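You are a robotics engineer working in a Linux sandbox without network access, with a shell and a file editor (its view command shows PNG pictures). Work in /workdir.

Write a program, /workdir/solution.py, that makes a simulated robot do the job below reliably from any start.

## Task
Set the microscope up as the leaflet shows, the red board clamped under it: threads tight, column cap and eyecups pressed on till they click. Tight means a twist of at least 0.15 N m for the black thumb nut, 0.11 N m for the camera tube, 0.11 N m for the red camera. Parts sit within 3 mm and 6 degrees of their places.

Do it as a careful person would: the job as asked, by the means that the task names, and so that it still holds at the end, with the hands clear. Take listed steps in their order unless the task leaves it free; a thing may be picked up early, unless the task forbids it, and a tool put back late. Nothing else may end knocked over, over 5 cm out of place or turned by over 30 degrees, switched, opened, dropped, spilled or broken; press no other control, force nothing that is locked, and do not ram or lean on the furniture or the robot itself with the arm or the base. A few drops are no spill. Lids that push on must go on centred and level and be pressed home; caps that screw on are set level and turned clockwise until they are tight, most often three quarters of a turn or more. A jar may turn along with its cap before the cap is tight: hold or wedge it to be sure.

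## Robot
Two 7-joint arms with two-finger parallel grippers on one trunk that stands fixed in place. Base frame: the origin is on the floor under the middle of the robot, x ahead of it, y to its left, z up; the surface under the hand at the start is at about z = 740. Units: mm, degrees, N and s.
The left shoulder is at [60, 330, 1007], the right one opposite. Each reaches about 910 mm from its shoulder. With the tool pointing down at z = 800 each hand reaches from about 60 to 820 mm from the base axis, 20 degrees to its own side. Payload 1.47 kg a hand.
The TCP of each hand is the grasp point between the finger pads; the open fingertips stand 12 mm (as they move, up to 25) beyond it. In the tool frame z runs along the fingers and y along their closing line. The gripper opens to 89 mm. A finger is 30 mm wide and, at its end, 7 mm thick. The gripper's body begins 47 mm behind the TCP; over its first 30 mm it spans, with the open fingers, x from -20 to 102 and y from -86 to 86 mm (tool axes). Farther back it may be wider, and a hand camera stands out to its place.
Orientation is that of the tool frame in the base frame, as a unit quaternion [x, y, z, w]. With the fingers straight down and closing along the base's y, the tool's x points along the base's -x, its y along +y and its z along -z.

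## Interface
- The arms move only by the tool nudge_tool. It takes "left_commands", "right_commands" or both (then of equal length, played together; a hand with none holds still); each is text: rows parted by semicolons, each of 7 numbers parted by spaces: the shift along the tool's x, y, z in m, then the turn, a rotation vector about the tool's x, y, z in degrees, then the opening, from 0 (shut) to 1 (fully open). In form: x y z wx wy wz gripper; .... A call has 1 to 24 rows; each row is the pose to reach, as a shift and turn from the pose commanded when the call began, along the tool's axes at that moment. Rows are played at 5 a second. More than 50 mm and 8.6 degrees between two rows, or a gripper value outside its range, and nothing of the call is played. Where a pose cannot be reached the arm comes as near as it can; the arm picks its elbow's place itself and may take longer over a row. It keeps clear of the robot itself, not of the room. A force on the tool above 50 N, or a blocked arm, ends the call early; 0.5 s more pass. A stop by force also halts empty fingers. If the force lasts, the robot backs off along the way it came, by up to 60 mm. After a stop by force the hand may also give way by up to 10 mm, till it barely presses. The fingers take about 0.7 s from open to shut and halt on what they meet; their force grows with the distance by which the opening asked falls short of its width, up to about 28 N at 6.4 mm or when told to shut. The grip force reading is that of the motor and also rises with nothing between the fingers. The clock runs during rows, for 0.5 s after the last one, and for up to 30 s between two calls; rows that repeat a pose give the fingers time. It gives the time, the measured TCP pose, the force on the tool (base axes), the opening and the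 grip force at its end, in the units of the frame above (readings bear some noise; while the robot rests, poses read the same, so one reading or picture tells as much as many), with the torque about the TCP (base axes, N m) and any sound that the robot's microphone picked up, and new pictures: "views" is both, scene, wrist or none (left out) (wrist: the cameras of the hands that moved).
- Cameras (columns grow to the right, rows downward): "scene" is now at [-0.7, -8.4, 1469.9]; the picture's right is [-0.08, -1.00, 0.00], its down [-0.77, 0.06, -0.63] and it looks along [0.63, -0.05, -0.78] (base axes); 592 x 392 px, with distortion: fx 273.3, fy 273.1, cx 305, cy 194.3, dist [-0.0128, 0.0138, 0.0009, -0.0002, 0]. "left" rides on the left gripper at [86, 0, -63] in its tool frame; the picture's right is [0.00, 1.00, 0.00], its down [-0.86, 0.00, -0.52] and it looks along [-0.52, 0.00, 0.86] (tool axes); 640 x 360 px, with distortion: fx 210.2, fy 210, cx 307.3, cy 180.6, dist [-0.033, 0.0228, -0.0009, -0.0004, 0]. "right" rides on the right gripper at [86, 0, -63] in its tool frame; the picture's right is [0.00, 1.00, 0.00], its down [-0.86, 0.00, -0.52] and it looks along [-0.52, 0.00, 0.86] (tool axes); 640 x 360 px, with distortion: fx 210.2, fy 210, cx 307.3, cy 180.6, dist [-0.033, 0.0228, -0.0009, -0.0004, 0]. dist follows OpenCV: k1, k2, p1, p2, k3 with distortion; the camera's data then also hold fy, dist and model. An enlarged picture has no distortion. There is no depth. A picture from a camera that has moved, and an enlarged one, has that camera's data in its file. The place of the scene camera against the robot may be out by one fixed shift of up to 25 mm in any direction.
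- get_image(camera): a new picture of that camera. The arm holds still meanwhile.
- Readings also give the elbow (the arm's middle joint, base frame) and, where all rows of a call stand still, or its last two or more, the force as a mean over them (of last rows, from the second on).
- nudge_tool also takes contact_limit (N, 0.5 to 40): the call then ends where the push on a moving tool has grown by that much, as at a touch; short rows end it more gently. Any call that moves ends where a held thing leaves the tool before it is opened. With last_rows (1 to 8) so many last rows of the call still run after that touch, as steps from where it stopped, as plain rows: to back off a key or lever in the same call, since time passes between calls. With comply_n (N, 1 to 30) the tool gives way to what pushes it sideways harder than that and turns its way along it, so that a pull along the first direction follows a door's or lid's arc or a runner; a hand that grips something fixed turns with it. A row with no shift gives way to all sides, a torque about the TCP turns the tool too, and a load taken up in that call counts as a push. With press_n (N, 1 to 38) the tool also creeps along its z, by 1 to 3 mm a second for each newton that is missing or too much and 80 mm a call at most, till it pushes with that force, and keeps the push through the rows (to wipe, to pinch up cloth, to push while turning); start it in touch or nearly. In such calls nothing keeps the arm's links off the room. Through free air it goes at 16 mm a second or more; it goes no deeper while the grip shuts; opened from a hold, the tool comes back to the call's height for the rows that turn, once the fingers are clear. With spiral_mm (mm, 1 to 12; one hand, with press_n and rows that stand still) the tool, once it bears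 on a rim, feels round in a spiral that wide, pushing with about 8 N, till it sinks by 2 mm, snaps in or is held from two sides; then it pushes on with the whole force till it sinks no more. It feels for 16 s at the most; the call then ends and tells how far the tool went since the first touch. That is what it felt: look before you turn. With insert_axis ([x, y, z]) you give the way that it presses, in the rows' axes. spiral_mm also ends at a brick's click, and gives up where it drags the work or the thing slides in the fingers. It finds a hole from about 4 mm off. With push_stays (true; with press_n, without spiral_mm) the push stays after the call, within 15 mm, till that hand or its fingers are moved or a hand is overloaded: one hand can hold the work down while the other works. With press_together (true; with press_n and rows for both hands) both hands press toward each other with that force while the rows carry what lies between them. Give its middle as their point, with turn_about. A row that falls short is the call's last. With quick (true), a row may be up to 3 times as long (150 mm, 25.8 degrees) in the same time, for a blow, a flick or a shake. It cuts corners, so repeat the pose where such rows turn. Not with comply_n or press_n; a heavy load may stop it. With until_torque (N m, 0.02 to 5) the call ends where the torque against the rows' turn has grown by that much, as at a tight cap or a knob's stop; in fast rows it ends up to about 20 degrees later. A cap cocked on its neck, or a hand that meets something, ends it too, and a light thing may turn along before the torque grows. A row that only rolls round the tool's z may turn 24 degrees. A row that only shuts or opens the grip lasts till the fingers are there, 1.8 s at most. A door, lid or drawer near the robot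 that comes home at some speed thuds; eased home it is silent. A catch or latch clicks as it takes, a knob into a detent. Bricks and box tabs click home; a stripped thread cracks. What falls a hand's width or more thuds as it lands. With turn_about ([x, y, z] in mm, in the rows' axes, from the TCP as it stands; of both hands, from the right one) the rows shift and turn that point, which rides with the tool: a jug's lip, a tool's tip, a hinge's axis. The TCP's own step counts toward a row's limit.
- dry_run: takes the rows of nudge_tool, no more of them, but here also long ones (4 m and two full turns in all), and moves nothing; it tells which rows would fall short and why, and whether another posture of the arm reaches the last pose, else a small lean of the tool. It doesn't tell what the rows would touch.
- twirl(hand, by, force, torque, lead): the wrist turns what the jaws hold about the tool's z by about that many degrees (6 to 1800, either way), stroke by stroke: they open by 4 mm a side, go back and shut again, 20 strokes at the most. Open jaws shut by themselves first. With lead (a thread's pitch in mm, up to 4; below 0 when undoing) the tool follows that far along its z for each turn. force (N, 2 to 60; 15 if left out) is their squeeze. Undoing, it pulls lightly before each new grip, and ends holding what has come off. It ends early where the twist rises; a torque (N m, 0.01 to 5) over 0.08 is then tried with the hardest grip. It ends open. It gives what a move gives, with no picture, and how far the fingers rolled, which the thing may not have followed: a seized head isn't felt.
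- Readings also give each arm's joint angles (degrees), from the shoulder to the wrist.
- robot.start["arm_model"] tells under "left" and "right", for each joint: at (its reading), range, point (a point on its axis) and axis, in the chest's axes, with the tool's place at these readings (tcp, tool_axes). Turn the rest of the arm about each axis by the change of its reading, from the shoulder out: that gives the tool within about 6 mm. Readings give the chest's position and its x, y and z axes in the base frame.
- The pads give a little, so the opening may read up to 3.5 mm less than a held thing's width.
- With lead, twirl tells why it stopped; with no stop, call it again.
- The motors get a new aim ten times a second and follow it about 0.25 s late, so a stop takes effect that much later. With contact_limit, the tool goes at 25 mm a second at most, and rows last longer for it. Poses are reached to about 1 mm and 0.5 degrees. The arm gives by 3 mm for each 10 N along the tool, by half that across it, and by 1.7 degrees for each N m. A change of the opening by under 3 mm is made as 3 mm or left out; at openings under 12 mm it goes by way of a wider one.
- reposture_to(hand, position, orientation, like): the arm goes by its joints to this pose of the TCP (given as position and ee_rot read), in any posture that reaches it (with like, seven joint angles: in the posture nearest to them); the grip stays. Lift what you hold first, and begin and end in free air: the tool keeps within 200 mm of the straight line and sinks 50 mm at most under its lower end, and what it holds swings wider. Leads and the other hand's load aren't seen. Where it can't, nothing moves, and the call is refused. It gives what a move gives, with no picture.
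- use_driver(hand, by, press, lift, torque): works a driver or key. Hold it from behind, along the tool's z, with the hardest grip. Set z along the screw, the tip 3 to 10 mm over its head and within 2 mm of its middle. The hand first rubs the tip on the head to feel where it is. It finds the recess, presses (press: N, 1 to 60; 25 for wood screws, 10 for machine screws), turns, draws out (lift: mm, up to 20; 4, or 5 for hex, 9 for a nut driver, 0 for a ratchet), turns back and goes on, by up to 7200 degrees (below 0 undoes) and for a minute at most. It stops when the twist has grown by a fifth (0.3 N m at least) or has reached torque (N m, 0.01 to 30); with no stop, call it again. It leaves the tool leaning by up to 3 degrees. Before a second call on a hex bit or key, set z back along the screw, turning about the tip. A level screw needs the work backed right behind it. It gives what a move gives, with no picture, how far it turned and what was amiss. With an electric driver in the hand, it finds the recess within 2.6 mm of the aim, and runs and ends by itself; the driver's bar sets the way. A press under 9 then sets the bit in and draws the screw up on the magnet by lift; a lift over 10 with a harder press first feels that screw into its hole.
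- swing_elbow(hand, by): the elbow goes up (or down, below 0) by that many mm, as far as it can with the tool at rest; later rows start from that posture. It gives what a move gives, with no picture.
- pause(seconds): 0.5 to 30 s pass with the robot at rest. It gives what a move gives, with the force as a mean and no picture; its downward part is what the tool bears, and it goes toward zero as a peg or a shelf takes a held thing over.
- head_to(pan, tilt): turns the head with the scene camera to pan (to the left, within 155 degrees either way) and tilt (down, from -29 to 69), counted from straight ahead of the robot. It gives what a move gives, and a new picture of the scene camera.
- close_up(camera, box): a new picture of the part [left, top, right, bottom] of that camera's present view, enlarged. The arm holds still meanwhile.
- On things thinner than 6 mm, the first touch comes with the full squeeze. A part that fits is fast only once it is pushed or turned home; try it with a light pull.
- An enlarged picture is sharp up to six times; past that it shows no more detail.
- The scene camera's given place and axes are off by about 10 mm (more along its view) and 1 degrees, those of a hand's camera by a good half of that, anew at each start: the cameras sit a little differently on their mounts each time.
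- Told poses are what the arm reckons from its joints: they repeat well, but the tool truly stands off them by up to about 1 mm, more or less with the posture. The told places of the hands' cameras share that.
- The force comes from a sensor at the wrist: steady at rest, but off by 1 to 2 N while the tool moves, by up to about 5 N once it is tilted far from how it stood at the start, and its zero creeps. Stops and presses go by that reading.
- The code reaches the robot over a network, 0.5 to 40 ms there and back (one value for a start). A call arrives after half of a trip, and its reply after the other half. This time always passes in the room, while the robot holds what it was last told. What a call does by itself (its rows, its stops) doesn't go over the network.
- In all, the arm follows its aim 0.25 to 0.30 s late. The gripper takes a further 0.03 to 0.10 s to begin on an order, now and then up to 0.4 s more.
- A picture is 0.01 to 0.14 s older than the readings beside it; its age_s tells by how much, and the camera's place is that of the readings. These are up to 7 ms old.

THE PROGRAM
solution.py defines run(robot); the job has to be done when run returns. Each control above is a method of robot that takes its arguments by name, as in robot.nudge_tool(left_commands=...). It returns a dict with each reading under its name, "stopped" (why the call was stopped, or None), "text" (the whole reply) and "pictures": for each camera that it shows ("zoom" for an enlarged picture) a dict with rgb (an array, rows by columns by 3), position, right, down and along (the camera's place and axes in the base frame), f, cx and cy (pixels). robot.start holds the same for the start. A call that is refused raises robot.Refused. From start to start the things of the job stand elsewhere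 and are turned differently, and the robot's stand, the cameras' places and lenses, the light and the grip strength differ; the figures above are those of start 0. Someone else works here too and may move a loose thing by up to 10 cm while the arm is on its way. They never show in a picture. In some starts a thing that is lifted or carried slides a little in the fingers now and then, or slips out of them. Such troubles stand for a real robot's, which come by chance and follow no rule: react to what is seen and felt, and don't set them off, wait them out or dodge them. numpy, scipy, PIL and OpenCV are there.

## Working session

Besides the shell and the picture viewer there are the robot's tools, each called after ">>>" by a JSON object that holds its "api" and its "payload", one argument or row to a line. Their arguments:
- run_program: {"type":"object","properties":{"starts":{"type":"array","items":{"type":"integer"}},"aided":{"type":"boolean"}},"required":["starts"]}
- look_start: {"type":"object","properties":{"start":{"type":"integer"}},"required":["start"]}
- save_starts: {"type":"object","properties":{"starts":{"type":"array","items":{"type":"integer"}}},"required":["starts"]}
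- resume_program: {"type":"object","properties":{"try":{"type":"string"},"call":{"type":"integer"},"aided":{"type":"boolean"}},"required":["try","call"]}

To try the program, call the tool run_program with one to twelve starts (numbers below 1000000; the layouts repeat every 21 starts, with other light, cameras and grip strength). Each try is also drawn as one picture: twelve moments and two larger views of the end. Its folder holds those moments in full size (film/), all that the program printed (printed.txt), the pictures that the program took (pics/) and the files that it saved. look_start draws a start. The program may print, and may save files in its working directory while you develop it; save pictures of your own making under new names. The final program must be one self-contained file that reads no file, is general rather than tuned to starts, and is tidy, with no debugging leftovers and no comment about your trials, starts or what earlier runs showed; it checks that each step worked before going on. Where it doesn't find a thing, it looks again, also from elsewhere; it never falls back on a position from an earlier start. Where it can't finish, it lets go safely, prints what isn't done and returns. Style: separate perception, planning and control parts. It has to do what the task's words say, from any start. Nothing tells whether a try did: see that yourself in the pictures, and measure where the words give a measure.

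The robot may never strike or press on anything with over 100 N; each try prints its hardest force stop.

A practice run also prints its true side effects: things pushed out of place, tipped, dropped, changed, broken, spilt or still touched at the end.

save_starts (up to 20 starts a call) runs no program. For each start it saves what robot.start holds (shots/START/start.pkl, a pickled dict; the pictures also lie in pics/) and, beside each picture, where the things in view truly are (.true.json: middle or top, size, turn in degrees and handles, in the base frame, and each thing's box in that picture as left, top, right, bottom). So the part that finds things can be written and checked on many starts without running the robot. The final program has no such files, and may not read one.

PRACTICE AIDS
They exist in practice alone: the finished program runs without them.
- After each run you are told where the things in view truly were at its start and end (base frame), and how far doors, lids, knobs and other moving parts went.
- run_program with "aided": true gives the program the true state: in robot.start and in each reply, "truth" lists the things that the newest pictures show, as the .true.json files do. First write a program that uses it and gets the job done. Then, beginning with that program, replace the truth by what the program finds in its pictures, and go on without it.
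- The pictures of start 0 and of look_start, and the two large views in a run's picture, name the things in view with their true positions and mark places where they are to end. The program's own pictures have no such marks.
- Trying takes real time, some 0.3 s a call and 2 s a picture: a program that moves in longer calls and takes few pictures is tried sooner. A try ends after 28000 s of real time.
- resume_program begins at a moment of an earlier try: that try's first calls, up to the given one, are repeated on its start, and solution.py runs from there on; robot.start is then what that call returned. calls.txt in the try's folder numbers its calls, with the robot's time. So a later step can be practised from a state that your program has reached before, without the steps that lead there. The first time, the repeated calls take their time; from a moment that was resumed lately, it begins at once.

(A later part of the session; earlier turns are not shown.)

```bash
cd /workdir; cat src/10_geometry.py src/20_parts.py
```

```text
from dataclasses import dataclass, field, replace
from functools import cached_property, lru_cache
from itertools import product

import cv2
import numpy as np
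from scipy.spatial import ConvexHull, cKDTree
from scipy.spatial.transform import Rotation

# =====================================================================================
# Geometry
# =====================================================================================

X, Y, Z = np.eye(3)


def unit(v):
    v = np.asarray(v, float)
    return v / np.maximum(np.linalg.norm(v, axis=-1, keepdims=True), 1e-9)


def pose(position=(0, 0, 0), rotation=None):
    matrix = np.eye(4)
    matrix[:3, 3] = position
    if rotation is not None:
        matrix[:3, :3] = rotation
    return matrix


def shift(x=0.0, y=0.0, z=0.0):
    return pose((x, y, z))


def turn(axis, degrees):
    return pose(rotation=Rotation.from_rotvec(unit(axis) * degrees, degrees=True).as_matrix())


def inverse(frame):
    return pose(-frame[:3, :3].T @ frame[:3, 3], frame[:3, :3].T)


def carry(frame, points):
    """The points, given in the frame, in the axes that the frame is given in."""
    return np.asarray(points, float) @ frame[:3, :3].T + frame[:3, 3]


def twist_of(frame):
    """Shift (mm) and rotation vector (degrees) of a frame."""
    return np.r_[frame[:3, 3], Rotation.from_matrix(frame[:3, :3]).as_rotvec(degrees=True)]


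def frame_of(twist):
    return pose(twist[:3], Rotation.from_rotvec(twist[3:], degrees=True).as_matrix())


def gap(first, second):
    """Distance and angle between two frames."""
    twist = twist_of(inverse(first) @ second)
    return np.linalg.norm(twist[:3]), np.linalg.norm(twist[3:])


def angle_between(a, b):
    return np.degrees(np.arccos(np.clip(unit(a) @ unit(b), -1, 1)))


def heading(vector):
    return np.degrees(np.arctan2(vector[1], vector[0]))


def moved(frame, offset):
    """The frame shifted along the base's axes."""
    return pose(offset) @ frame


def blend(first, second, share):
    return first @ frame_of(twist_of(inverse(first) @ second) * share)


def aligned(frame, direction):
    """The frame turned the shortest way so that its z points along the direction."""
    axis = np.cross(frame[:3, 2], direction) + 1e-6 * frame[:3, 1]
    swing = turn(axis, angle_between(frame[:3, 2], direction))
    return pose(frame[:3, 3], swing[:3, :3] @ frame[:3, :3])


def inside(outline, points):
    """How far each point lies inside the convex outline, seen from above."""
    sides = ConvexHull(outline[:, :2]).equations
    return -(points[..., :2] @ sides[:, :2].T + sides[:, 2]).max(axis=-1)


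@dataclass
class Solid:
    """A prism along its z whose section is a rectangle with round corners."""
    paint: str
    half: tuple
    low: float
    high: float
    corner: float = 0.0
    fillet: float = 0.0
    bore: float = 0.0
    flare: float = 0.0
    frame: np.ndarray = field(default_factory=pose)
    round_bore: bool = False
    crisp: bool = True

    def outline(self, half, corner, spacing):
        """Points and outward normals all round a section."""
        points, normals = [], []
        for quarter in range(4):
            out, side = turn(Z, 90 * quarter)[:3, :2].T
            reach, width = half[quarter % 2], half[1 - quarter % 2] - corner
            count = int(round(2 * width / spacing))
            for along in (np.arange(count) + 0.5) / max(count, 1) * 2 - 1:
                points.append(out * reach + side * width * along)
                normals.append(out)
            count = int(round(corner * np.pi / 2 / spacing))
            for angle in (np.arange(count) + 0.5) / max(count, 1) * np.pi / 2:
                normals.append(out * np.cos(angle) + side * np.sin(angle))
                points.append(out * (reach - corner) + side * width + corner * normals[-1])
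        return np.reshape(points, (-1, 3)), np.reshape(normals, (-1, 3))

    def edges(self, spacing):
        """Rows of point, normals of the two faces that meet there, and radius of the edge."""
        rows = []
        for level, up, grown in ((self.low, -1, 0.0), (self.high, 1, self.flare)):
            half = np.add(self.half, grown)
            for point, out in zip(*self.outline(half, max(self.corner + grown, 0), spacing)):
                inset = point + Z * level - self.fillet * (out + up * Z)
                rows.append([*inset, *out, *(up * Z), self.fillet])
            if self.bore:
                bore = self.bore + grown
                for point, out in zip(*self.outline((bore, bore), bore * self.round_bore, spacing)):
                    rows.append([*(point + Z * level), *-out, *(up * Z), 0.0])
        count = int(round((self.high - self.low - 2 * self.fillet) / spacing))
        for sx, sy, step in product((1, -1), (1, -1), range(count)):
            share = (step + 0.5) / count
            level = self.low + self.fillet + share * (self.high - self.low - 2 * self.fillet)
            x, y = np.subtract(self.half, self.corner) * (sx, sy)
            rows.append([x, y, level, *(sx * X), *(sy * Y), self.corner + self.flare * share])
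        return self.placed(np.reshape(rows, (-1, 10)), 2)

    def skin(self, spacing):
        """Rows of point and outward normal, spread evenly over the surface."""
        rows = []
        count = int(round((self.high - self.low) / spacing))
        for share in (np.arange(count) + 0.5) / max(count, 1):
            level, grown = Z * (self.low + share * (self.high - self.low)), self.flare * share
            points, out = self.outline(np.add(self.half, grown), max(self.corner + grown, 0), spacing)
            rows.append(np.c_[points + level, out])
            if self.bore:
                bore = self.bore + grown
                points, out = self.outline((bore, bore), bore * self.round_bore, spacing)
                rows.append(np.c_[points + level, -out])
        for level, up, grown in ((self.low, -1, 0.0), (self.high, 1, self.flare)):
            counts = [max(1, int(round(2 * (h + grown) / spacing))) for h in self.half]
            axes = [((np.arange(n) + 0.5) / n * 2 - 1) * (h + grown) for n, h in zip(counts, self.half)]
            rows.append([[x, y, level, 0, 0, up] for x, y in product(*axes)])
        return self.placed(np.vstack(rows), 1)

    def corners(self):
        """Points whose convex hull is that of the solid."""
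        ways = unit([(np.cos(angle), np.sin(angle), 0) for angle in np.radians(np.arange(7.5, 360, 15))])
        middles = np.sign(ways) * (*np.subtract(self.half, self.corner), 0)
        if not self.corner:
            ways = np.sign(ways)
        rims = [middles + ways * (self.corner + grown) + Z * level
                for level, grown in ((self.low, 0), (self.high, self.flare))]
        return carry(self.frame, np.unique(np.vstack(rims), axis=0))

    def placed(self, rows, directions):
        rows[:, :3] = carry(self.frame, rows[:, :3])
        for k in range(3, 3 + 3 * directions, 3):
            rows[:, k:k + 3] = rows[:, k:k + 3] @ self.frame[:3, :3].T
        return rows


def block(paint, length, width, low, high, x=0.0, y=0.0, frame=None, **more):
    frame = shift(x, y) if frame is None else frame
    return Solid(paint, (length / 2, width / 2), low, high, frame=frame, **more)


def drum(paint, diameter, low, high, **more):
    return block(paint, diameter, diameter, low, high, corner=diameter / 2, round_bore=True, **more)


class Shape:
    """A union of solids, with its distance field, its edges and its surface."""

    def __init__(self, solids, spacing=3.0):
        self.solids, self.spacing = solids, spacing
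        into = np.array([inverse(s.frame @ shift(z=(s.low + s.high) / 2)) for s in solids], np.float32)
        self.axes, self.origins = into[:, :3, :3].transpose(1, 0, 2), into[:, :3, 3].T
        self.sizes = np.array([(*s.half, (s.high - s.low) / 2, s.corner, s.fillet, s.bore, s.flare, s.round_bore)
                               for s in solids], np.float32).T

    def distance(self, points):
        """Signed distance of each point from the surface."""
        points = np.asarray(points, np.float32)
        x, y, z = (points @ self.axes[k].T + self.origins[k] for k in range(3))
        half_x, half_y, half_z, corner, fillet, bore, flare, round_bore = self.sizes
        grown = flare * np.clip(z / (2 * half_z) + 0.5, 0, 1)
        x, y = np.abs(x), np.abs(y)
        wall = self.beyond(x - half_x + corner, y - half_y + corner) - corner - grown
        outer = self.beyond(wall + fillet, np.abs(z) - half_z + fillet) - fillet
        hole = bore + grown - np.where(round_bore, np.sqrt(x * x + y * y), np.maximum(x, y))
        return np.where(bore > 0, np.maximum(outer, hole), outer).min(axis=-1)

    @staticmethod
    def beyond(a, b):
        return np.sqrt(np.maximum(a, 0) ** 2 + np.maximum(b, 0) ** 2) + np.minimum(np.maximum(a, b), 0)

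    @cached_property
    def edges(self):
        return np.vstack([s.edges(self.spacing) for s in self.solids if s.crisp])

    @cached_property
    def edge_paints(self):
        return np.concatenate([np.full(len(s.edges(self.spacing)), s.paint) for s in self.solids if s.crisp])

    @cached_property
    def skin(self):
        """Points, normals and paints of the outer surface."""
        rows = [s.skin(self.spacing) for s in self.solids]
        paints = np.repeat([s.paint for s in self.solids], [len(r) for r in rows])
        points, normals = np.hsplit(np.vstack(rows), 2)
        outer = (self.distance(points + 0.4 * normals) > 0.2) & (self.distance(points) < 1.0)
        return points[outer], normals[outer], paints[outer]

    @cached_property
    def centre(self):
        return (self.skin[0].min(axis=0) + self.skin[0].max(axis=0)) / 2

    @cached_property
    def radius(self):
        return np.linalg.norm(self.skin[0] - self.centre, axis=1).max() + self.spacing / 2

    @cached_property
    def hull(self):
        points = np.vstack([solid.corners() for solid in self.solids])
        return points[ConvexHull(points).vertices]

    def stable_ups(self):
        """The directions, in its own frame, that point up when it lies on a face of its hull."""
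        grid = np.random.default_rng(0).uniform(self.hull.min(axis=0), self.hull.max(axis=0), (20000, 3))
        middle = grid[self.distance(grid) < 0].mean(axis=0)
        hull = ConvexHull(self.hull, qhull_options='QJ')
        for corners, out in zip(self.hull[hull.simplices], hull.equations[:, :3]):
            spans = np.cross(corners - middle, np.roll(corners, 1, axis=0) - middle) @ out
            if spans.min() * spans.max() >= 0 and abs(spans.sum()) > 20:
                yield -out

    def hides(self, points, eye):
        """Which of the points the shape hides from the eye, all in its own frame."""
        rays = unit(eye - points)
        nearest = np.einsum('ij,ij->i', self.centre - points, rays)
        miss = np.linalg.norm(points + rays * nearest[:, None] - self.centre, axis=1)
        end = np.minimum(nearest + self.radius, np.linalg.norm(eye - points, axis=1))
        way = np.maximum(nearest - self.radius, 0.5)
        hidden = np.zeros(len(points), bool)
        going = np.flatnonzero((miss < self.radius) & (way < end))
        while len(going):
            room = self.distance(points[going] + rays[going] * way[going, None])
            hidden[going] = room < 0
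            way[going] += np.maximum(room, 0.8 + 0.06 * way[going].clip(max=30))
            going = going[(room >= 0) & (way[going] < end[going])]
        return hidden


@dataclass(eq=False)
class Body:
    """A shape at a place."""
    shape: Shape
    frame: np.ndarray

    @property
    def centre(self):
        return carry(self.frame, self.shape.centre)

    def distance(self, points):
        return self.shape.distance(carry(inverse(self.frame), points))

    def hides(self, points, eye):
        into = inverse(self.frame)
        return self.shape.hides(carry(into, points), carry(into, eye))
# =====================================================================================
# The things: shapes in mm, each with its origin under its axis and x toward the column
# =====================================================================================

TABLE = 740.0
SIDES = (1, -1)
CORNERS = list(product(SIDES, SIDES))

DECK, COLUMN_X, COLUMN_TOP, SOCKET_Y, STUD_Y = 20.0, 97.0, 216.0, 96.0, 44.0
PORT = shift(17.4, 0, 62)
MOUTHS = [shift(-46.7, 31 * side, 81.7) @ turn(Y, -30) for side in SIDES]

BASE = Shape([
    block('pale', 190, 240, 3.5, DECK, x=35, corner=16),
    block('pale', 48, 48, DECK, 27, x=COLUMN_X),
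    block('pale', 42, 42, 27, 30, x=COLUMN_X),
    block('metal', 26, 26, 30, COLUMN_TOP, x=COLUMN_X, fillet=1),
    *(solid for a, b in CORNERS for solid in (
        block('dark', 3, 16, DECK, 24.7, x=29 * a, y=56.5 * b),
        block('dark', 16, 3, DECK, 24.7, x=18.5 * a, y=67 * b),
        block('dark', 3.4, 25, DECK, 35.7, x=14.7 * b, y=SOCKET_Y * a),
        block('dark', 25, 3.4, DECK, 35.7, y=SOCKET_Y * a + 14.7 * b)))], spacing=4)
HOLDER = Shape([
    block('blue', 52, 128, 0, 12, fillet=0.5),
    *(drum('metal', 6, 12, 34, y=STUD_Y * a, fillet=1) for a in SIDES),
    *(block('blue', 2, 9, 12, 18.6, x=9.5 * a, y=56 * b) for a, b in CORNERS)])
BOARD = Shape([
    block('red', 34, 62, 0, 1.8, corner=3),
    block('dark', 14, 14, 1.8, 3.2, y=13),
    block('metal', 22, 22, 1.8, 4, y=-9, corner=1.5)], spacing=2)
CLAMP = Shape([
    block('metal', 16, 34, 0, 8, fillet=0.8, bore=4, round_bore=True),
    drum('dark', 8, 1, 7, crisp=False)], spacing=2)
NUT = Shape([drum('dark', 17, 0, 3.8, bore=3.2), drum('dark', 24, 3.8, 13, bore=3.2, fillet=0.8)], spacing=2)
SLEEVE = Shape([block('dark', 38, 38, 0, 110, bore=15.6, fillet=0.4)])
ARM = Shape([
    block('pale', 52, 52, 0, 60, bore=15.2, fillet=0.6),
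    block('pale', 38, 40.5, 9, 31, x=-45, fillet=0.6),
    drum('dark', 74, 12.4, 31, x=-COLUMN_X, bore=27.4, fillet=0.6),
    *(drum('dark', 34, 26.7, 40.6, frame=shift(-41, 0, 16.4) @ turn(X, 90 * a), fillet=1.2) for a in SIDES),
    *(block('pale', 11, 3.8, 31, 39, x=-54.6, y=9.2 * a) for a in SIDES)])
CAP = Shape([block('dark', 34, 34, 0, 14), block('dark', 34, 34, 14, 16, flare=-2)], spacing=2)
ZOOM = Shape([
    drum('dark', 47.5, 0, 9.4, fillet=0.8),
    drum('pale', 54, 9.4, 49, fillet=3),
    drum('pale', 65.5, 49, 54, fillet=0.8),
    drum('dark', 56.4, 54, 86),
    block('pale', 46, 46, 86, 107.5, bore=18.8, fillet=0.3),
    block('red', 16, 9.4, 49, 53, x=38, fillet=0.5)])
HEAD = Shape([
    block('pale', 34, 34, 0, 19, fillet=1),
    block('pale', 61, 54, 19, 58, x=9, corner=6, fillet=6),
    block('pale', 31, 98, 22, 37, x=-27.3, corner=7, fillet=7),
    drum('dark', 30, -4, 0, frame=PORT),
    drum('metal', 20, 0, 7, frame=PORT, fillet=1.2),
    *(drum('dark', 30, -24.4, 0, frame=mouth, bore=12.5) for mouth in MOUTHS),
    *(drum('pale', 34.4, -44.4, -24.4, frame=mouth, fillet=1) for mouth in MOUTHS)])
EYEPIECE = Shape([
    drum('metal', 23, 0, 20, fillet=1.2),
    drum('dark', 30, 20, 24.4),
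    drum('pale', 30, 24.4, 26.4),
    drum('dark', 30, 26.4, 42, fillet=0.5),
    drum('dark', 24, 42, 47.8, fillet=1.4),
    drum('glass', 17, 47.8, 48)], spacing=2)
EYECUP = Shape([drum('dark', 31, 0, 14, flare=2.5, bore=13)], spacing=2)
TUBE = Shape([drum('dark', 29, 0, 35, fillet=0.6), drum('metal', 20, 35, 41.5, fillet=1.2)], spacing=2)
CAMERA = Shape([drum('metal', 30, 0, 7.3), block('red', 46, 46, 7.3, 43, corner=3, fillet=3)])
LAMP = Shape([
    block('metal', 24, 24, 0, 38, corner=0.5),
    drum('dark', 6.6, 38, 75),
    drum('dark', 6.6, 0, 20, frame=shift(z=75) @ turn(Y, 45), crisp=False),
    drum('dark', 18, -10, 10, frame=shift(25, 0, 80) @ turn(Y, 124), fillet=2)], spacing=2)

TRAY = Shape([block('grey', 137, 290, 0, 6), *(drum('grey', 5, 6, 15, x=-34, y=y) for y in (63, 119))], spacing=4)
NEST = Shape([
    block('grey', 128, 108, 0, 6),
    block('dark', 36, 36, 6, 6.5, x=22, crisp=False),
    *(block('grey', 8.7, 35, 6, 23, frame=shift(22) @ turn(Z, side) @ shift(22)) for side in range(0, 360, 90))],
    spacing=4)
REST = Shape([block('grey', 190, 95, 0, 6), block('grey', 30, 77, 6, 19, x=-46)], spacing=4)
LEAFLET = Shape([
    block('print', 3, 414, 0, 315, frame=turn(Y, 19)),
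    block('print', 120, 414, 0, 150, frame=turn(Y, 19) @ shift(61.5), crisp=False)], spacing=6)


@dataclass(eq=False)
class Kind:
    name: str
    shape: Shape
    symmetry: int = 1
    loose: bool = True
    perches: tuple = (3,)
    tilts: tuple = (0,)
    reversible: bool = False

    ROUND = 24

    @property
    def turns(self):
        """The turns about z that leave it looking the same."""
        return [turn(Z, 360 * k / self.symmetry) for k in range(self.symmetry)]

    @cached_property
    def rests(self):
        """Its stable attitudes on a level top, upright first, as frames under its centre."""
        ups = [Z]
        for up in self.shape.stable_ups() if self.loose else ():
            alike = [carry(spin, up * (1, side, side)) for spin in self.turns for side in SIDES[:1 + self.reversible]]
            if min(angle_between(one, other) for one in alike for other in ups) > 20:
                ups.append(up)
        tipped = [inverse(aligned(pose(), up)) for up in ups]
        lowest = [carry(tip, self.shape.hull)[:, 2].min() if self.loose else 0.0 for tip in tipped]
        middle = self.shape.skin[0].mean(axis=0)
        return [shift(*-carry(tip, middle)[:2], -low) @ tip for tip, low in zip(tipped, lowest)]

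    def righted(self, frame):
        """The same place: with z up if the thing is the same upside down, and with y level if it is round."""
        if self.reversible and frame[2, 2] < 0:
            frame = frame @ pose(self.shape.centre) @ turn(X, 180) @ pose(-self.shape.centre)
        return frame @ turn(Z, heading(frame[2])) if self.symmetry == self.ROUND else frame

    def oddness(self, frame):
        """By how many degrees its tilt differs from the ways in which it mostly lies."""
        return np.abs(np.subtract(self.tilts, angle_between(frame[:3, 2], Z))).min()

    def apart(self, first, second):
        """Distance and angle between two of its places, whichever way it is turned."""
        distance = np.linalg.norm(carry(first, self.shape.centre) - carry(second, self.shape.centre))
        if self.symmetry == self.ROUND:
            return distance, angle_between(first[:3, 2], second[:3, 2])
        return distance, min(gap(first @ spin, second)[1] for spin in self.turns)


class Thing(Body):
    def __init__(self, kind, frame):
        super().__init__(kind.shape, frame)
        self.kind = kind


KINDS = {kind.name: kind for kind in [
    Kind('base', BASE, loose=False), Kind('leaflet', LEAFLET, loose=False), Kind('tray', TRAY, loose=False),
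    Kind('nest', NEST, loose=False), Kind('rest', REST, loose=False),
    Kind('holder', HOLDER, 2), Kind('board', BOARD, perches=(2, 13)), Kind('clamp', CLAMP, 2, perches=(2, 13), reversible=True),
    Kind('nut', NUT, Kind.ROUND),
    Kind('sleeve', SLEEVE, 4, reversible=True), Kind('arm', ARM), Kind('cap', CAP, 4), Kind('zoom', ZOOM), Kind('head', HEAD, tilts=(0, 34)),
    Kind('eyepiece', EYEPIECE, Kind.ROUND), Kind('eyecup', EYECUP, Kind.ROUND), Kind('tube', TUBE, Kind.ROUND, tilts=(0, 90)),
    Kind('camera', CAMERA, 4), Kind('lamp', LAMP)]}

HAND_CAMERA = shift(86.17, 0, -62.26) @ turn(Y, -31.13) @ turn(Z, 90)
WIDEST = 88.8


def fingertip(width):
    """How far the fingertips stand beyond the TCP at this opening."""
    return np.sqrt(55 ** 2 - (width / 2 - 8.93) ** 2) - 29.74


def finger_solids(width):
    solids = []
    for side in SIDES:
        pad = shift(0, side * width / 2, fingertip(width)) @ turn(X, -90 * side)
        solids += [block('dark', 29.3, 38, 0, 1.95, frame=pad @ shift(y=20.1 * side), corner=3),
                   block('dark', 32, 40, 1.95, 6.9, frame=pad @ shift(y=20 * side), corner=3.9),
                   block('dark', 17.9, 36, 6.9, 11.7, frame=pad @ shift(y=25.4 * side), corner=4)]
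    return solids
```

```bash
cd /workdir; cat src/30_views.py src/40_search.py
```

```text
# =====================================================================================
# Perception: pictures, and the fit of a shape's edges to them
# =====================================================================================

class View:
    """An enlarged picture. The camera's mount, shared by its views, corrects the told camera place."""

    def __init__(self, picture, mount, cover=()):
        self.rgb, self.mount, self.cover = picture['rgb'], mount, list(cover)
        self.focal, self.middle = picture['f'], np.array([picture['cx'], picture['cy']])
        axes = np.array([picture['right'], picture['down'], picture['along']], float).T
        self.told = pose(picture['position'], Rotation.from_matrix(axes).as_matrix())
        self.size = np.array(self.rgb.shape[1::-1])

    @property
    def frame(self):
        return self.told @ self.mount

    @property
    def eye(self):
        return self.frame[:3, 3]

    def project(self, points):
        local = carry(inverse(self.frame), points)
        return self.middle + self.focal * local[..., :2] / np.maximum(local[..., 2:], 1.0)

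    def rays(self, pixels):
        local = np.c_[(pixels - self.middle) / self.focal, np.ones(len(pixels))]
        return local @ self.frame[:3, :3].T

    def holds(self, pixels, border=2):
        return np.all((pixels >= border) & (pixels <= self.size - 1 - border), axis=-1)

    def pixel_size(self, point):
        return carry(inverse(self.frame), point)[..., 2] / self.focal

    @cached_property
    def slopes(self):
        tone = cv2.GaussianBlur(np.sqrt(self.rgb.astype(np.float32) + 6), (0, 0), 0.9)
        red, green, blue = cv2.split(tone)
        tone = cv2.merge([(red + green + blue) / 3, 0.8 * (red - blue), 0.8 * (red - green)])
        return [cv2.Sobel(tone, cv2.CV_32F, dx, 1 - dx, scale=1 / 8) for dx in (1, 0)]

    def steps_across(self, pixels, normals, reach):
        """Offset and strength of the colour step at each pixel along each normal, and the rise in brightness."""
        offsets = np.arange(-reach - 1, reach + 2, dtype=np.float32)
        tangents = normals[:, ::-1] * (-1, 1)
        slopes = [0, 0]
        for side, axis in product((-1.5, 0, 1.5), (0, 1)):
            at = ((pixels + side * tangents)[:, None] + offsets[:, None] * normals[:, None]).astype(np.float32)
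            slopes[axis] += cv2.remap(self.slopes[axis], at, None, cv2.INTER_LINEAR) / 3
        rise, along = (slopes[0] * d[:, :1, None] + slopes[1] * d[:, 1:, None] for d in (normals, tangents))
        across, along = np.linalg.norm(rise, axis=2), np.linalg.norm(along, axis=2)
        before, here, after = across[:, :-2], across[:, 1:-1], across[:, 2:]
        strength = np.where((here >= before) & (here > after), here - 1.5 * along[:, 1:-1], 0).clip(min=0)
        exact = offsets[1:-1] + 0.5 * (before - after) / np.minimum(before - 2 * here + after, -1e-6)
        return exact, strength, rise[:, 1:-1, 0]


def visible_edges(body, view, others=()):
    """Indices, places, tangents and outward normals of the edge points in view, and which are contours."""
    rows = body.shape.edges
    point, first, second, radius = rows[:, :3], rows[:, 3:6], rows[:, 6:9], rows[:, 9]
    sight = unit(carry(inverse(body.frame), view.eye) - point)
    facing = np.array([np.sum(first * sight, axis=1), np.sum(second * sight, axis=1)])
    contour = facing[0] * facing[1] < 0
    crease = (facing.min(axis=0) > 0.15) & (radius < 1.6)
    mix = np.where(contour, np.abs(facing[::-1]), 1.0)
    out = unit(first * mix[0][:, None] + second * mix[1][:, None])
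    tangent = np.cross(first, second)
    local = point + radius[:, None] * out
    keep = np.flatnonzero((contour | crease) & (np.abs(np.sum(tangent * sight, axis=1)) < 0.93))
    keep = keep[view.holds(view.project(carry(body.frame, local[keep])), 4)]
    clear = local + 0.5 * out
    keep = keep[body.shape.distance(clear[keep]) > 0.02]
    for other in (body, *others, *view.cover):
        keep = keep[~other.hides(carry(body.frame, clear[keep]), view.eye)]
    return keep, local[keep], tangent[keep], out[keep], contour[keep]


class EdgeMatch:
    """The colour steps of one view that lie near a body's visible edges."""

    FAINT, CLEAR = 0.035, 0.25

    def __init__(self, body, view, reach, others=()):
        self.body, self.view = body, view
        self.index, self.local, tangents, outward, self.contour = visible_edges(body, view, others)
        self.scale = view.pixel_size(body.centre)
        if not len(self.local):
            return
        self.pixels, along, out = (view.project(carry(body.frame, self.local + 0.2 * way))
                                   for way in (0, tangents, outward))
        self.normals = unit(along - self.pixels)[:, ::-1] * (1, -1)
        self.normals[np.sum(self.normals * (out - self.pixels), axis=1) < 0] *= -1
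        offsets, strength, rise = view.steps_across(self.pixels, self.normals, int(np.clip(reach / self.scale, 3, 60)))
        dark = (body.shape.edge_paints[self.index] == 'dark')[:, None]
        strength[dark & np.where(self.contour[:, None], rise < -0.15, np.abs(rise) > 0.6)] = 0
        best = np.argsort(-strength, axis=1)[:, :5]
        self.offsets, strength = (np.take_along_axis(a, best, 1) for a in (offsets, strength))
        self.trust = np.clip((strength - self.FAINT) / (self.CLEAR - self.FAINT), 0, 1) ** 0.5

    def misfit(self, tolerance):
        """Offset (pixels) of the likeliest step from each edge point as it now projects, and its weight."""
        went = np.einsum('ij,ij->i', self.view.project(carry(self.body.frame, self.local)) - self.pixels, self.normals)
        offsets = self.offsets - went[:, None]
        weights = self.trust * np.exp(-0.5 * (offsets / max(tolerance / self.scale, 0.7)) ** 2)
        best = weights.argmax(axis=1)[:, None]
        return np.take_along_axis(offsets, best, 1)[:, 0], np.take_along_axis(weights, best, 1)[:, 0]

    def leverage(self, frame):
        """Pixels that each edge point moves for a unit twist of the body about the frame."""
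        camera = self.view.frame
        points = carry(self.body.frame, self.local)
        seen = carry(inverse(camera), points)
        lean = -np.einsum('ij,ij->i', self.normals, seen[:, :2]) / seen[:, 2]
        pull = np.c_[self.normals, lean] * self.view.focal / seen[:, 2:] @ camera[:3, :3].T @ frame[:3, :3]
        return np.c_[pull, np.radians(np.cross(carry(inverse(frame), points), pull))]


COARSE_TO_FINE = ((6.0, 2.5), (3.0, 1.2), (1.6, 0.6), (1.0, 0.3))


class Unknown:
    """A frame that a fit may change: it is expected to stay within a spread (mm, degrees) about a pivot."""

    def __init__(self, spread, pivot):
        self.weight, self.pivot, self.went = 1 / np.square(spread), pivot, np.zeros(6)


class FreeBody(Unknown):
    def __init__(self, bodies, spread, pivot=None):
        super().__init__(spread, pose(bodies[0].centre) if pivot is None else pivot)
        self.bodies = bodies

    def leverage(self, match):
        return match.leverage(self.pivot) * (match.body in self.bodies)

    def move(self, twist):
        for body in self.bodies:
            body.frame = self.pivot @ frame_of(twist) @ inverse(self.pivot) @ body.frame
        self.pivot = moved(self.pivot, self.pivot[:3, :3] @ twist[:3])


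class FreeMount(Unknown):
    def __init__(self, mount):
        super().__init__((5, 5, 5, 0.4, 0.4, 0.4), mount)
        self.went = twist_of(mount)

    def leverage(self, match):
        return -match.leverage(match.view.frame) * (match.view.mount is self.pivot)

    def move(self, twist):
        self.pivot[:] = self.pivot @ frame_of(twist)


def fit_edges(sightings, unknowns, others=(), stages=COARSE_TO_FINE):
    """Changes the unknowns till the edges of each (body, view) lie on colour steps; gives the share that do."""
    weight = np.concatenate([unknown.weight for unknown in unknowns])
    shown = list({body: None for body, _ in sightings}) + list(others)
    support = []
    for reach, tolerance in stages:
        matches = [EdgeMatch(body, view, reach, [other for other in shown if other is not body])
                   for body, view in sightings]
        for _ in range(3):
            normal, support = np.diag(weight), []
            pull = -weight * np.concatenate([unknown.went for unknown in unknowns])
            for match in (match for match in matches if len(match.local)):
                offsets, trust = match.misfit(tolerance)
                leverage = np.hstack([unknown.leverage(match) for unknown in unknowns])
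                weighted = leverage.T * trust / (4 * max(tolerance / match.scale, 1) ** 2)
                normal, pull = normal + weighted @ leverage, pull + weighted @ offsets
                support += list(trust)
            for unknown, twist in zip(unknowns, np.linalg.solve(normal, pull).reshape(-1, 6)):
                unknown.move(twist)
                unknown.went += twist
    return np.sum(support) / max(len(support), 20)
# =====================================================================================
# Perception: finding things by their paints
# =====================================================================================

# For each paint: its ranges of brightness, blueness and redness, measured from the table's colour.
PAINTS = {
    'table': ((-0.60, 0.60), (-0.10, 0.08), (-0.15, 0.15)),
    'dark': ((-9.00, -0.58), (-0.15, 0.60), (-0.25, 0.30)),
    'gloss': ((-9.00, -0.33), (0.20, 0.50), (-0.25, 0.30)),
    'pale': ((-0.65, 2.00), (0.06, 0.28), (-0.15, 0.20)),
    'metal': ((-0.80, 2.00), (-0.10, 0.40), (-0.15, 0.20)),
    'grey': ((-0.70, 0.30), (0.25, 0.45), (-0.10, 0.20)),
    'glass': ((-0.90, 0.30), (0.36, 0.90), (-0.10, 0.25)),
    'red': ((-1.60, 0.40), (-1.50, 0.10), (0.35, 9.00)),
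    'blue': ((-1.60, 0.50), (0.70, 9.00), (-0.50, 0.50)),
    'print': ((-9.00, 1.00), (0.07, 0.30), (-0.15, 0.20))}
PAINT_BLUR = (0.2, 0.06, 0.1)


def tones(rgb, table_colour):
    red, green, blue = np.moveaxis(np.log(rgb / table_colour + 0.05), -1, 0)
    brightness = (red + green + blue) / 3
    return np.array([brightness, blue - red - 0.1 * brightness.clip(min=-0.3), red + blue - 2 * green], np.float32)


def table_colour_of(views):
    """The commonest colour of the table's level in the middle of the robot's reach."""
    grid = np.array(list(product(range(430, 830, 10), range(-500, 500, 10), [TABLE])))
    colours = []
    for view in views:
        pixels = view.project(grid)
        columns, rows = pixels[view.holds(pixels)].astype(int).T
        colours.append(cv2.blur(view.rgb, (5, 5))[rows, columns])
    colours = np.vstack(colours).astype(float)
    warmth = np.log((colours[:, 0] + 5) / (colours[:, 2] + 5))
    bright = colours.mean(axis=1) > 0.75 * np.percentile(colours.mean(axis=1), 60)
    near = np.abs(warmth - np.percentile(warmth[bright], 75)) < 0.06
    return np.median(colours[bright & near], axis=0)


class Evidence:
    """How well each paint fits each pixel of a view, and how well what has been found explains it."""

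    SHRINK = 2

    def __init__(self, view, table_colour, outline=None):
        self.view = view
        small = cv2.resize(view.rgb, tuple(view.size // self.SHRINK), interpolation=cv2.INTER_AREA)
        self.tones = tones(cv2.GaussianBlur(small.astype(np.float32), (0, 0), 0.5), table_colour)
        self.tones[0] -= self.usual(0, self.match('table'), 40)
        self.fits = np.array([self.match(paint) for paint in PAINTS])
        self.explained, self.tray = np.maximum(self.backdrop('table'), 0.3), self.backdrop('grey')
        self.fit('metal')[:] *= 0.85 - 0.3 * self.explained
        self.fit('dark')[:] = np.maximum(self.fit('dark'), 0.9 * self.fit('gloss'))
        self.depth = np.full(self.explained.shape, np.inf, np.float32)
        self.depth[[0, -1]] = self.depth[:, [0, -1]] = 0
        if outline is not None:
            self.explained[~self.patch(outline)] = 1.0
        for body in view.cover:
            self.explain(body)

    def match(self, paint):
        return np.prod([np.clip(np.minimum(tone - low, high - tone) / blur + 0.5, 0, 1)
                        for tone, (low, high), blur in zip(self.tones, PAINTS[paint], PAINT_BLUR)], axis=0)

    def usual(self, index, weight, reach):
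        """The weighted mean of one tone round each pixel."""
        def smooth(image):
            return cv2.blur(cv2.blur(image, (reach, reach)), (reach, reach))
        mean = np.sum(weight * self.tones[index]) / (weight.sum() + 100)
        return (smooth(weight * self.tones[index]) + 0.02 * mean) / (smooth(weight) + 0.02)

    def backdrop(self, paint):
        """How much each pixel looks like the even surface of this paint round it, or like a shadow on it."""
        brighter, bluer = (self.tones[index] - self.usual(index, self.fit(paint), 30) for index in (0, 1))
        misfit = (brighter / np.where(brighter > 0, 0.25, 0.4)) ** 2 + (bluer / 0.08) ** 2
        return np.exp(-misfit ** 2) * self.fit(paint)

    def fit(self, paint):
        return self.fits[list(PAINTS).index(paint)]

    def patch(self, points):
        """The pixels inside the convex hull of the points."""
        mask = np.zeros(self.explained.shape, np.uint8)
        pixels = (self.view.project(points) + 0.5) / self.SHRINK - 0.5
        hull = cv2.convexHull(np.round(pixels.clip(-2e4, 2e4) * 4).astype(np.int32))
        return cv2.fillConvexPoly(mask, hull, 1, shift=2) > 0

    def explain(self, body):
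        """Enters a body that has been found, so that nothing else is seen in it or behind it."""
        for solid in body.shape.solids:
            corners = carry(body.frame, solid.corners())
            depths = carry(inverse(self.view.frame), corners)[:, 2]
            if depths.max() < 10:
                continue
            inside = self.patch(corners)
            around = cv2.dilate(inside.astype(np.uint8), np.ones((5, 5), np.uint8)) > 0
            fit = {'print': 1.0 - 0.4 * self.fit('dark'), 'grey': self.tray}.get(solid.paint, self.fit(solid.paint))
            self.explained[around] = np.maximum(self.explained, fit)[around]
            if not solid.bore or solid.high - solid.low > 2 * solid.bore:
                self.depth[inside] = np.minimum(self.depth[inside], depths.max())

    def gains(self, probe, frames):
        """Area (mm2) by which the probe at each frame explains more of the view, and its area in view."""
        gain, area = np.zeros((2, len(frames)))
        view, (height, width) = self.view, self.explained.shape
        into = inverse(view.frame)
        centres = frames[:, :3, :3] @ probe.centre + frames[:, :3, 3]
        depths = carry(into, centres)[:, 2]
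        border = -0.7 * probe.radius * view.focal / np.maximum(depths, 1)[:, None]
        shown = np.flatnonzero(view.holds(view.project(centres), border) & (depths > 20))
        lens = np.array([[view.focal, 0, view.middle[0] + 0.5], [0, view.focal, view.middle[1] + 0.5], [0, 0, 1]])
        lens[:2] /= self.SHRINK
        for chunk in np.array_split(shown, len(shown) * len(probe.paints) // 100000 + 1):
            column, row, depth = ((lens @ into[:3] @ frames[chunk]).astype(np.float32) @ probe.points).swapaxes(0, 1)
            depth = np.maximum(depth, 1)
            pixel = ((row / depth).clip(0, height - 1).astype(np.int32) * width
                     + (column / depth).clip(0, width - 1).astype(np.int32))
            sight = np.einsum('nij,ni->nj', frames[chunk, :3, :3], view.eye - centres[chunk])
            weight, front = probe.weights[(sight @ Probe.SIGHTS.T).argmax(axis=1)], self.depth.take(pixel)
            better = self.fits.take(pixel + probe.paints * (height * width)) - self.explained.take(pixel)
            gain[chunk] = np.sum(weight * better * (depth < front), axis=1)
            area[chunk] = np.sum(weight * (front > 0), axis=1)
        return gain, area


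class Probe:
    """A sample of a shape's surface, with the area that each point shows toward each side."""

    SIGHTS = unit([(np.cos(2.4 * k) * np.sqrt(1 - z * z), np.sin(2.4 * k) * np.sqrt(1 - z * z), z)
                   for k, z in enumerate(np.linspace(-0.99, 0.99, 120))])

    def __init__(self, shape, count):
        points, normals, paints = shape.skin
        names, totals = np.unique(paints, return_counts=True)
        quotas = np.minimum(np.ceil(count * np.sqrt(totals) / np.sqrt(totals).sum()), totals).astype(int)
        chosen = np.concatenate([self.spread(np.flatnonzero(paints == name), points + 3 * normals, quota)
                                 for name, quota in zip(names, quotas)])
        points, normals = points[chosen], normals[chosen]
        areas = np.repeat(totals / quotas, quotas) * shape.spacing ** 2
        facing = (self.SIGHTS @ normals.T).clip(min=0)
        for sight, row in zip(self.SIGHTS, facing):
            row[row > 0] *= ~shape.hides((points + 0.5 * normals)[row > 0], shape.centre + 1e4 * sight)
        self.weights = (facing * areas).astype(np.float32)
        self.points = np.c_[points, np.ones(len(points))].T.astype(np.float32)
        self.paints = np.array([list(PAINTS).index(paint) for paint in paints[chosen]], np.int32)
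        self.centre, self.radius = shape.centre, shape.radius

    @staticmethod
    def spread(indices, points, count):
        """Some of the indices whose points lie far apart."""
        chosen, distance = [], np.full(len(indices), np.inf)
        for _ in range(count):
            chosen.append(indices[distance.argmax()])
            distance = np.minimum(distance, np.linalg.norm(points[indices] - points[chosen[-1]], axis=1))
        return chosen

    def score(self, frames, evidence):
        """For each frame: the area newly explained in a typical view, and its share of the area shown."""
        gain, area = np.sum([item.gains(self, frames) for item in evidence], axis=0)
        whole = self.weights.sum(axis=1).mean()
        share = gain / (area + 0.7 * whole)
        return share * whole, share


probe_of = lru_cache(maxsize=None)(Probe)


def climb(shape, frame, evidence, spread, settle=None, axes=np.eye(3), points=400):
    """The frame, searched round the given one within the spread, at which the shape explains most pixels."""
    probe, chance = probe_of(shape, points), np.random.default_rng(0)
    middle, scatter = np.zeros(6), np.diag(np.array(spread, float))
    evidence = [item for item in evidence if item.gains(probe, frame[None])[1][0] > 0]
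    for _ in range(10):
        steps = chance.normal(size=(80, len(scatter))) @ scatter
        twists = middle + steps * (np.arange(80) > 0)[:, None]
        frames = np.tile(frame, (len(twists), 1, 1))
        frames[:, :3, :3] = Rotation.from_rotvec(twists[:, 3:] @ axes.T, degrees=True).as_matrix() @ frame[:3, :3]
        centres = carry(frame, shape.centre) + twists[:, :3] @ axes.T
        frames[:, :3, 3] = centres - frames[:, :3, :3] @ shape.centre
        if settle:
            lowest = (frames[:, 2, :3] @ shape.hull.T).min(axis=1) + frames[:, 2, 3]
            frames[:, 2, 3] += lowest.clip(*settle) - lowest
        pixels = np.zeros(len(frames))
        for item in evidence:
            pixels += item.gains(probe, frames)[0] / item.view.pixel_size(centres) ** 2
        best = np.argsort(-pixels)[:12]
        scatter = np.vstack([0.5 * np.linalg.qr(scatter, mode='r'), (twists[best] - middle) / 4])
        middle = twists[best[:6]].mean(axis=0)
    return frames[best[0]]


def sweep(kind, rest, evidence, outline, others, count):
    """A few distinct places inside the outline at which a thing of this kind may lie in this attitude."""
    def scatter(yaws, spots):
        frames = np.array([turn(Z, yaw) @ rest for yaw in yaws]).repeat(len(spots), axis=0)
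        frames[:, :3, 3] += np.tile(spots, (len(yaws), 1))
        return frames

    step = np.clip(kind.shape.radius / 7, 4, 14)
    low, high = outline.min(axis=0), outline.max(axis=0)
    spots = np.array(list(product(*(np.arange(low[k], high[k], step) for k in (0, 1)), np.add(TABLE, kind.perches))))
    spots = spots[inside(outline, spots) > 5]
    for other in others:
        spots = spots[other.distance(spots + 12 * Z) > 0]
    span = 360 / kind.symmetry if abs(rest[2, 2]) > 0.99 else 360
    yaws = np.arange(0, span, 12 if span > 15 else 15) if kind.loose else np.arange(-30, 31, 6)
    rough = probe_of(kind.shape, 40).score(scatter(yaws[::5], spots), evidence)[0]
    rough = np.where(rough == 0, -np.inf, rough).reshape(-1, len(spots)).max(axis=0)
    frames = scatter(yaws, spots[np.argsort(-rough)[:250]])
    scores = probe_of(kind.shape, 200).score(frames, evidence)[0]
    centres = frames[:, :3, :3] @ kind.shape.centre + frames[:, :3, 3]
    turns = np.array(kind.turns)[:, :3, :3]
    chosen = []
    while len(chosen) < count and scores.max() > -np.inf:
        best = scores.argmax()
        chosen.append(frames[best])
        alike = np.einsum('nij,kij->nk', frames[:, :3, :3], frames[best, :3, :3] @ turns).max(axis=1) > 2.4
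        scores[alike & (np.linalg.norm(centres - centres[best], axis=1) < 5 * step)] = -np.inf
    return chosen


@dataclass
class Guess:
    thing: Thing
    gain: float = 0.0
    share: float = 0.0
    support: float = 0.0

    LIKELY, SURE = 0.2, 0.38

    def weigh(self, evidence):
        (self.gain,), (self.share,) = probe_of(self.thing.shape, 400).score(self.thing.frame[None], evidence)
        return self

    @property
    def odds(self):
        return 1 - 0.2 * min(self.thing.kind.oddness(self.thing.frame) / 30, 1)

    @property
    def merit(self):
        return self.gain * max(self.support - 0.1, 0.01) * self.odds


def views_of(body, evidence, most=4):
    """The views that show the body largest and nearest to their middle."""
    def worth(view):
        off = np.abs(view.project(body.centre) / view.size - 0.5).max()
        return (1.2 - off) / view.pixel_size(body.centre)
    views = [item.view for item in evidence if item.gains(probe_of(body.shape, 50), body.frame[None])[1][0] > 0]
    return sorted(views, key=worth, reverse=True)[:most]


def variants(kind, frame, evidence, tipped):
    """Guesses near the frame that suit the paints: with its tilt, a little off it and, if asked, far off it."""
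    if not kind.loose:
        level = TABLE + kind.shape.hull[:, 2].min()
        return [Guess(Thing(kind, climb(kind.shape, frame, evidence, (9, 9, 0, 0, 0, 4), (level, level))))]
    middle = pose(carry(frame, kind.shape.centre))
    starts = [(frame, 0), (frame, 14)]
    starts += [(middle @ turn(turn(Z, side)[:3, 0], 35) @ inverse(middle) @ frame, 10) for side in range(0, 360, 60) if tipped]
    return [Guess(Thing(kind, climb(kind.shape, start, evidence, (3, 3, 3, tilt, tilt, 7), (TABLE, TABLE + 15))))
            for start, tilt in starts]


def best_of(guesses, evidence, others):
    """Fits the edges of each guess, and gives the one that suits the views best."""
    for guess in guesses:
        thing = guess.thing
        slack = (3, 3, 2, 4, 4, 8) if thing.kind.loose else (8, 8, 0.5, 0.1, 0.1, 4)
        sightings = [(thing, view) for view in views_of(thing, evidence)]
        guess.support = fit_edges(sightings, [FreeBody([thing], slack)], others, COARSE_TO_FINE[thing.kind.loose:])
        thing.frame = thing.kind.righted(thing.frame)
        guess.weigh(evidence)
    return max(guesses, key=lambda guess: guess.merit)


def best_guess(kind, evidence, outline, others, thorough):
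    """The place that suits a thing of this kind best, by its paints and then by its edges."""
    guesses = [Guess(Thing(kind, pose()))]
    for rest in kind.rests:
        usual = kind.oddness(rest) < 5
        if usual or thorough:
            frames = sweep(kind, rest, evidence, outline, others, (4, 10)[thorough] if usual else 1)
            for rank, frame in enumerate(frames):
                guesses += variants(kind, frame, evidence, thorough and usual and rank < 2)
    guesses.sort(key=lambda guess: -guess.weigh(evidence).gain * guess.odds)
    least = guesses[0].gain * (0 if thorough else 0.5)
    return best_of([guess for guess in guesses[:30 if thorough else 6] if guess.gain >= least], evidence, others)


def find_things(kinds, evidence, outline, known=()):
    """Finds one thing for each of the kinds where it can, those that explain most first."""
    wanted, found, guesses, doubtful = list(kinds), [], {}, set()
    hopes = dict.fromkeys(wanted, np.inf)
    while wanted:
        kind = max(wanted, key=lambda kind: guesses[kind].merit if kind in guesses else 0.6 * hopes[kind])
        guess = guesses.pop(kind, None)
        if guess and guess.support < Guess.SURE and kind.loose and kind not in doubtful:
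            doubtful.add(kind)
        elif guess:
            wanted.remove(kind)
            if guess.share > 0.02 and guess.support > Guess.LIKELY:
                found.append(guess)
                for item in evidence:
                    item.explain(guess.thing)
                guesses = {kind: other for kind, other in guesses.items()
                           if other.weigh(evidence).gain >= hopes[kind] - 0.25 * abs(hopes[kind])}
        else:
            others = [*known, *(item.thing for item in found)]
            guesses[kind] = best_guess(kind, evidence, outline, others, kind in doubtful)
            hopes[kind] = guesses[kind].gain
    return found


def table_outline(evidence):
    """Points all round the part of the table that the views show."""
    xs, ys = np.arange(250, 1200, 5.0), np.arange(-1000, 1000, 5.0)
    grid = np.stack(np.broadcast_arrays(xs[:, None], ys, TABLE), axis=-1)
    seen = np.zeros(grid.shape[:2], np.uint8)
    for item in evidence:
        pixels = (item.view.project(grid) / item.SHRINK).astype(np.float32)
        seen |= cv2.remap(item.fit('table'), pixels, None, cv2.INTER_NEAREST) > 0.8
    seen = cv2.morphologyEx(seen, cv2.MORPH_OPEN, np.ones((5, 5), np.uint8))
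    _, labels = cv2.connectedComponents(cv2.morphologyEx(seen, cv2.MORPH_CLOSE, np.ones((3, 3), np.uint8)))
    top = grid[labels == np.bincount(labels[seen > 0]).argmax()]
    return top[ConvexHull(top[:, :2]).vertices]


def calibrate_mount(views, width, table_colour):
    """Sets the mount of the views so that the fingers appear where they are; gives the share of edges that agree."""
    mount, told = views[0].mount, views[0].told
    fingers = Body(Shape(finger_solids(width), 2.0), told @ inverse(HAND_CAMERA))
    shifts = np.array(list(product(np.arange(-13, 13.5), np.arange(-13, 13.5), np.arange(-20, 21, 1.5))), np.float32)
    mount[:], contrast = pose(), np.zeros(len(shifts))
    for view in views:
        dark = cv2.GaussianBlur(Evidence(view, table_colour).fit('dark'), (0, 0), 1.5)
        _, points, _, outward, _ = visible_edges(fingers, view)
        points, outward = carry(fingers.frame, points), outward @ fingers.frame[:3, :3].T
        free = ~fingers.hides(view.eye + 3 * (points + 0.6 * outward - view.eye), view.eye)
        for side in SIDES:
            local = carry(inverse(told), (points - 0.8 * side * outward)[free]).astype(np.float32) - shifts[:, None]
            pixels = (view.middle + view.focal * local[..., :2] / local[..., 2:]) / Evidence.SHRINK
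            contrast += side * cv2.remap(dark, pixels.astype(np.float32), None, cv2.INTER_LINEAR,
                                         borderMode=cv2.BORDER_REPLICATE).sum(axis=1)
    tries = []
    for depth, first in product((0, -1.5, 1.5, -3, 3), (0, 1)):
        level = np.flatnonzero(shifts[:, 2] == np.clip(shifts[contrast.argmax(), 2] + depth, -20, 19))
        mount[:] = pose(shifts[level[contrast[level].argmax()]])
        stages = ((2.0, 0.8), (1.2, 0.4), (0.8, 0.2), (0.6, 0.1))[first:]
        tries.append((fit_edges([(fingers, view) for view in views], [FreeMount(mount)], (), stages), mount.copy()))
    support, mount[:] = max(tries, key=lambda item: item[0])
    return support
```

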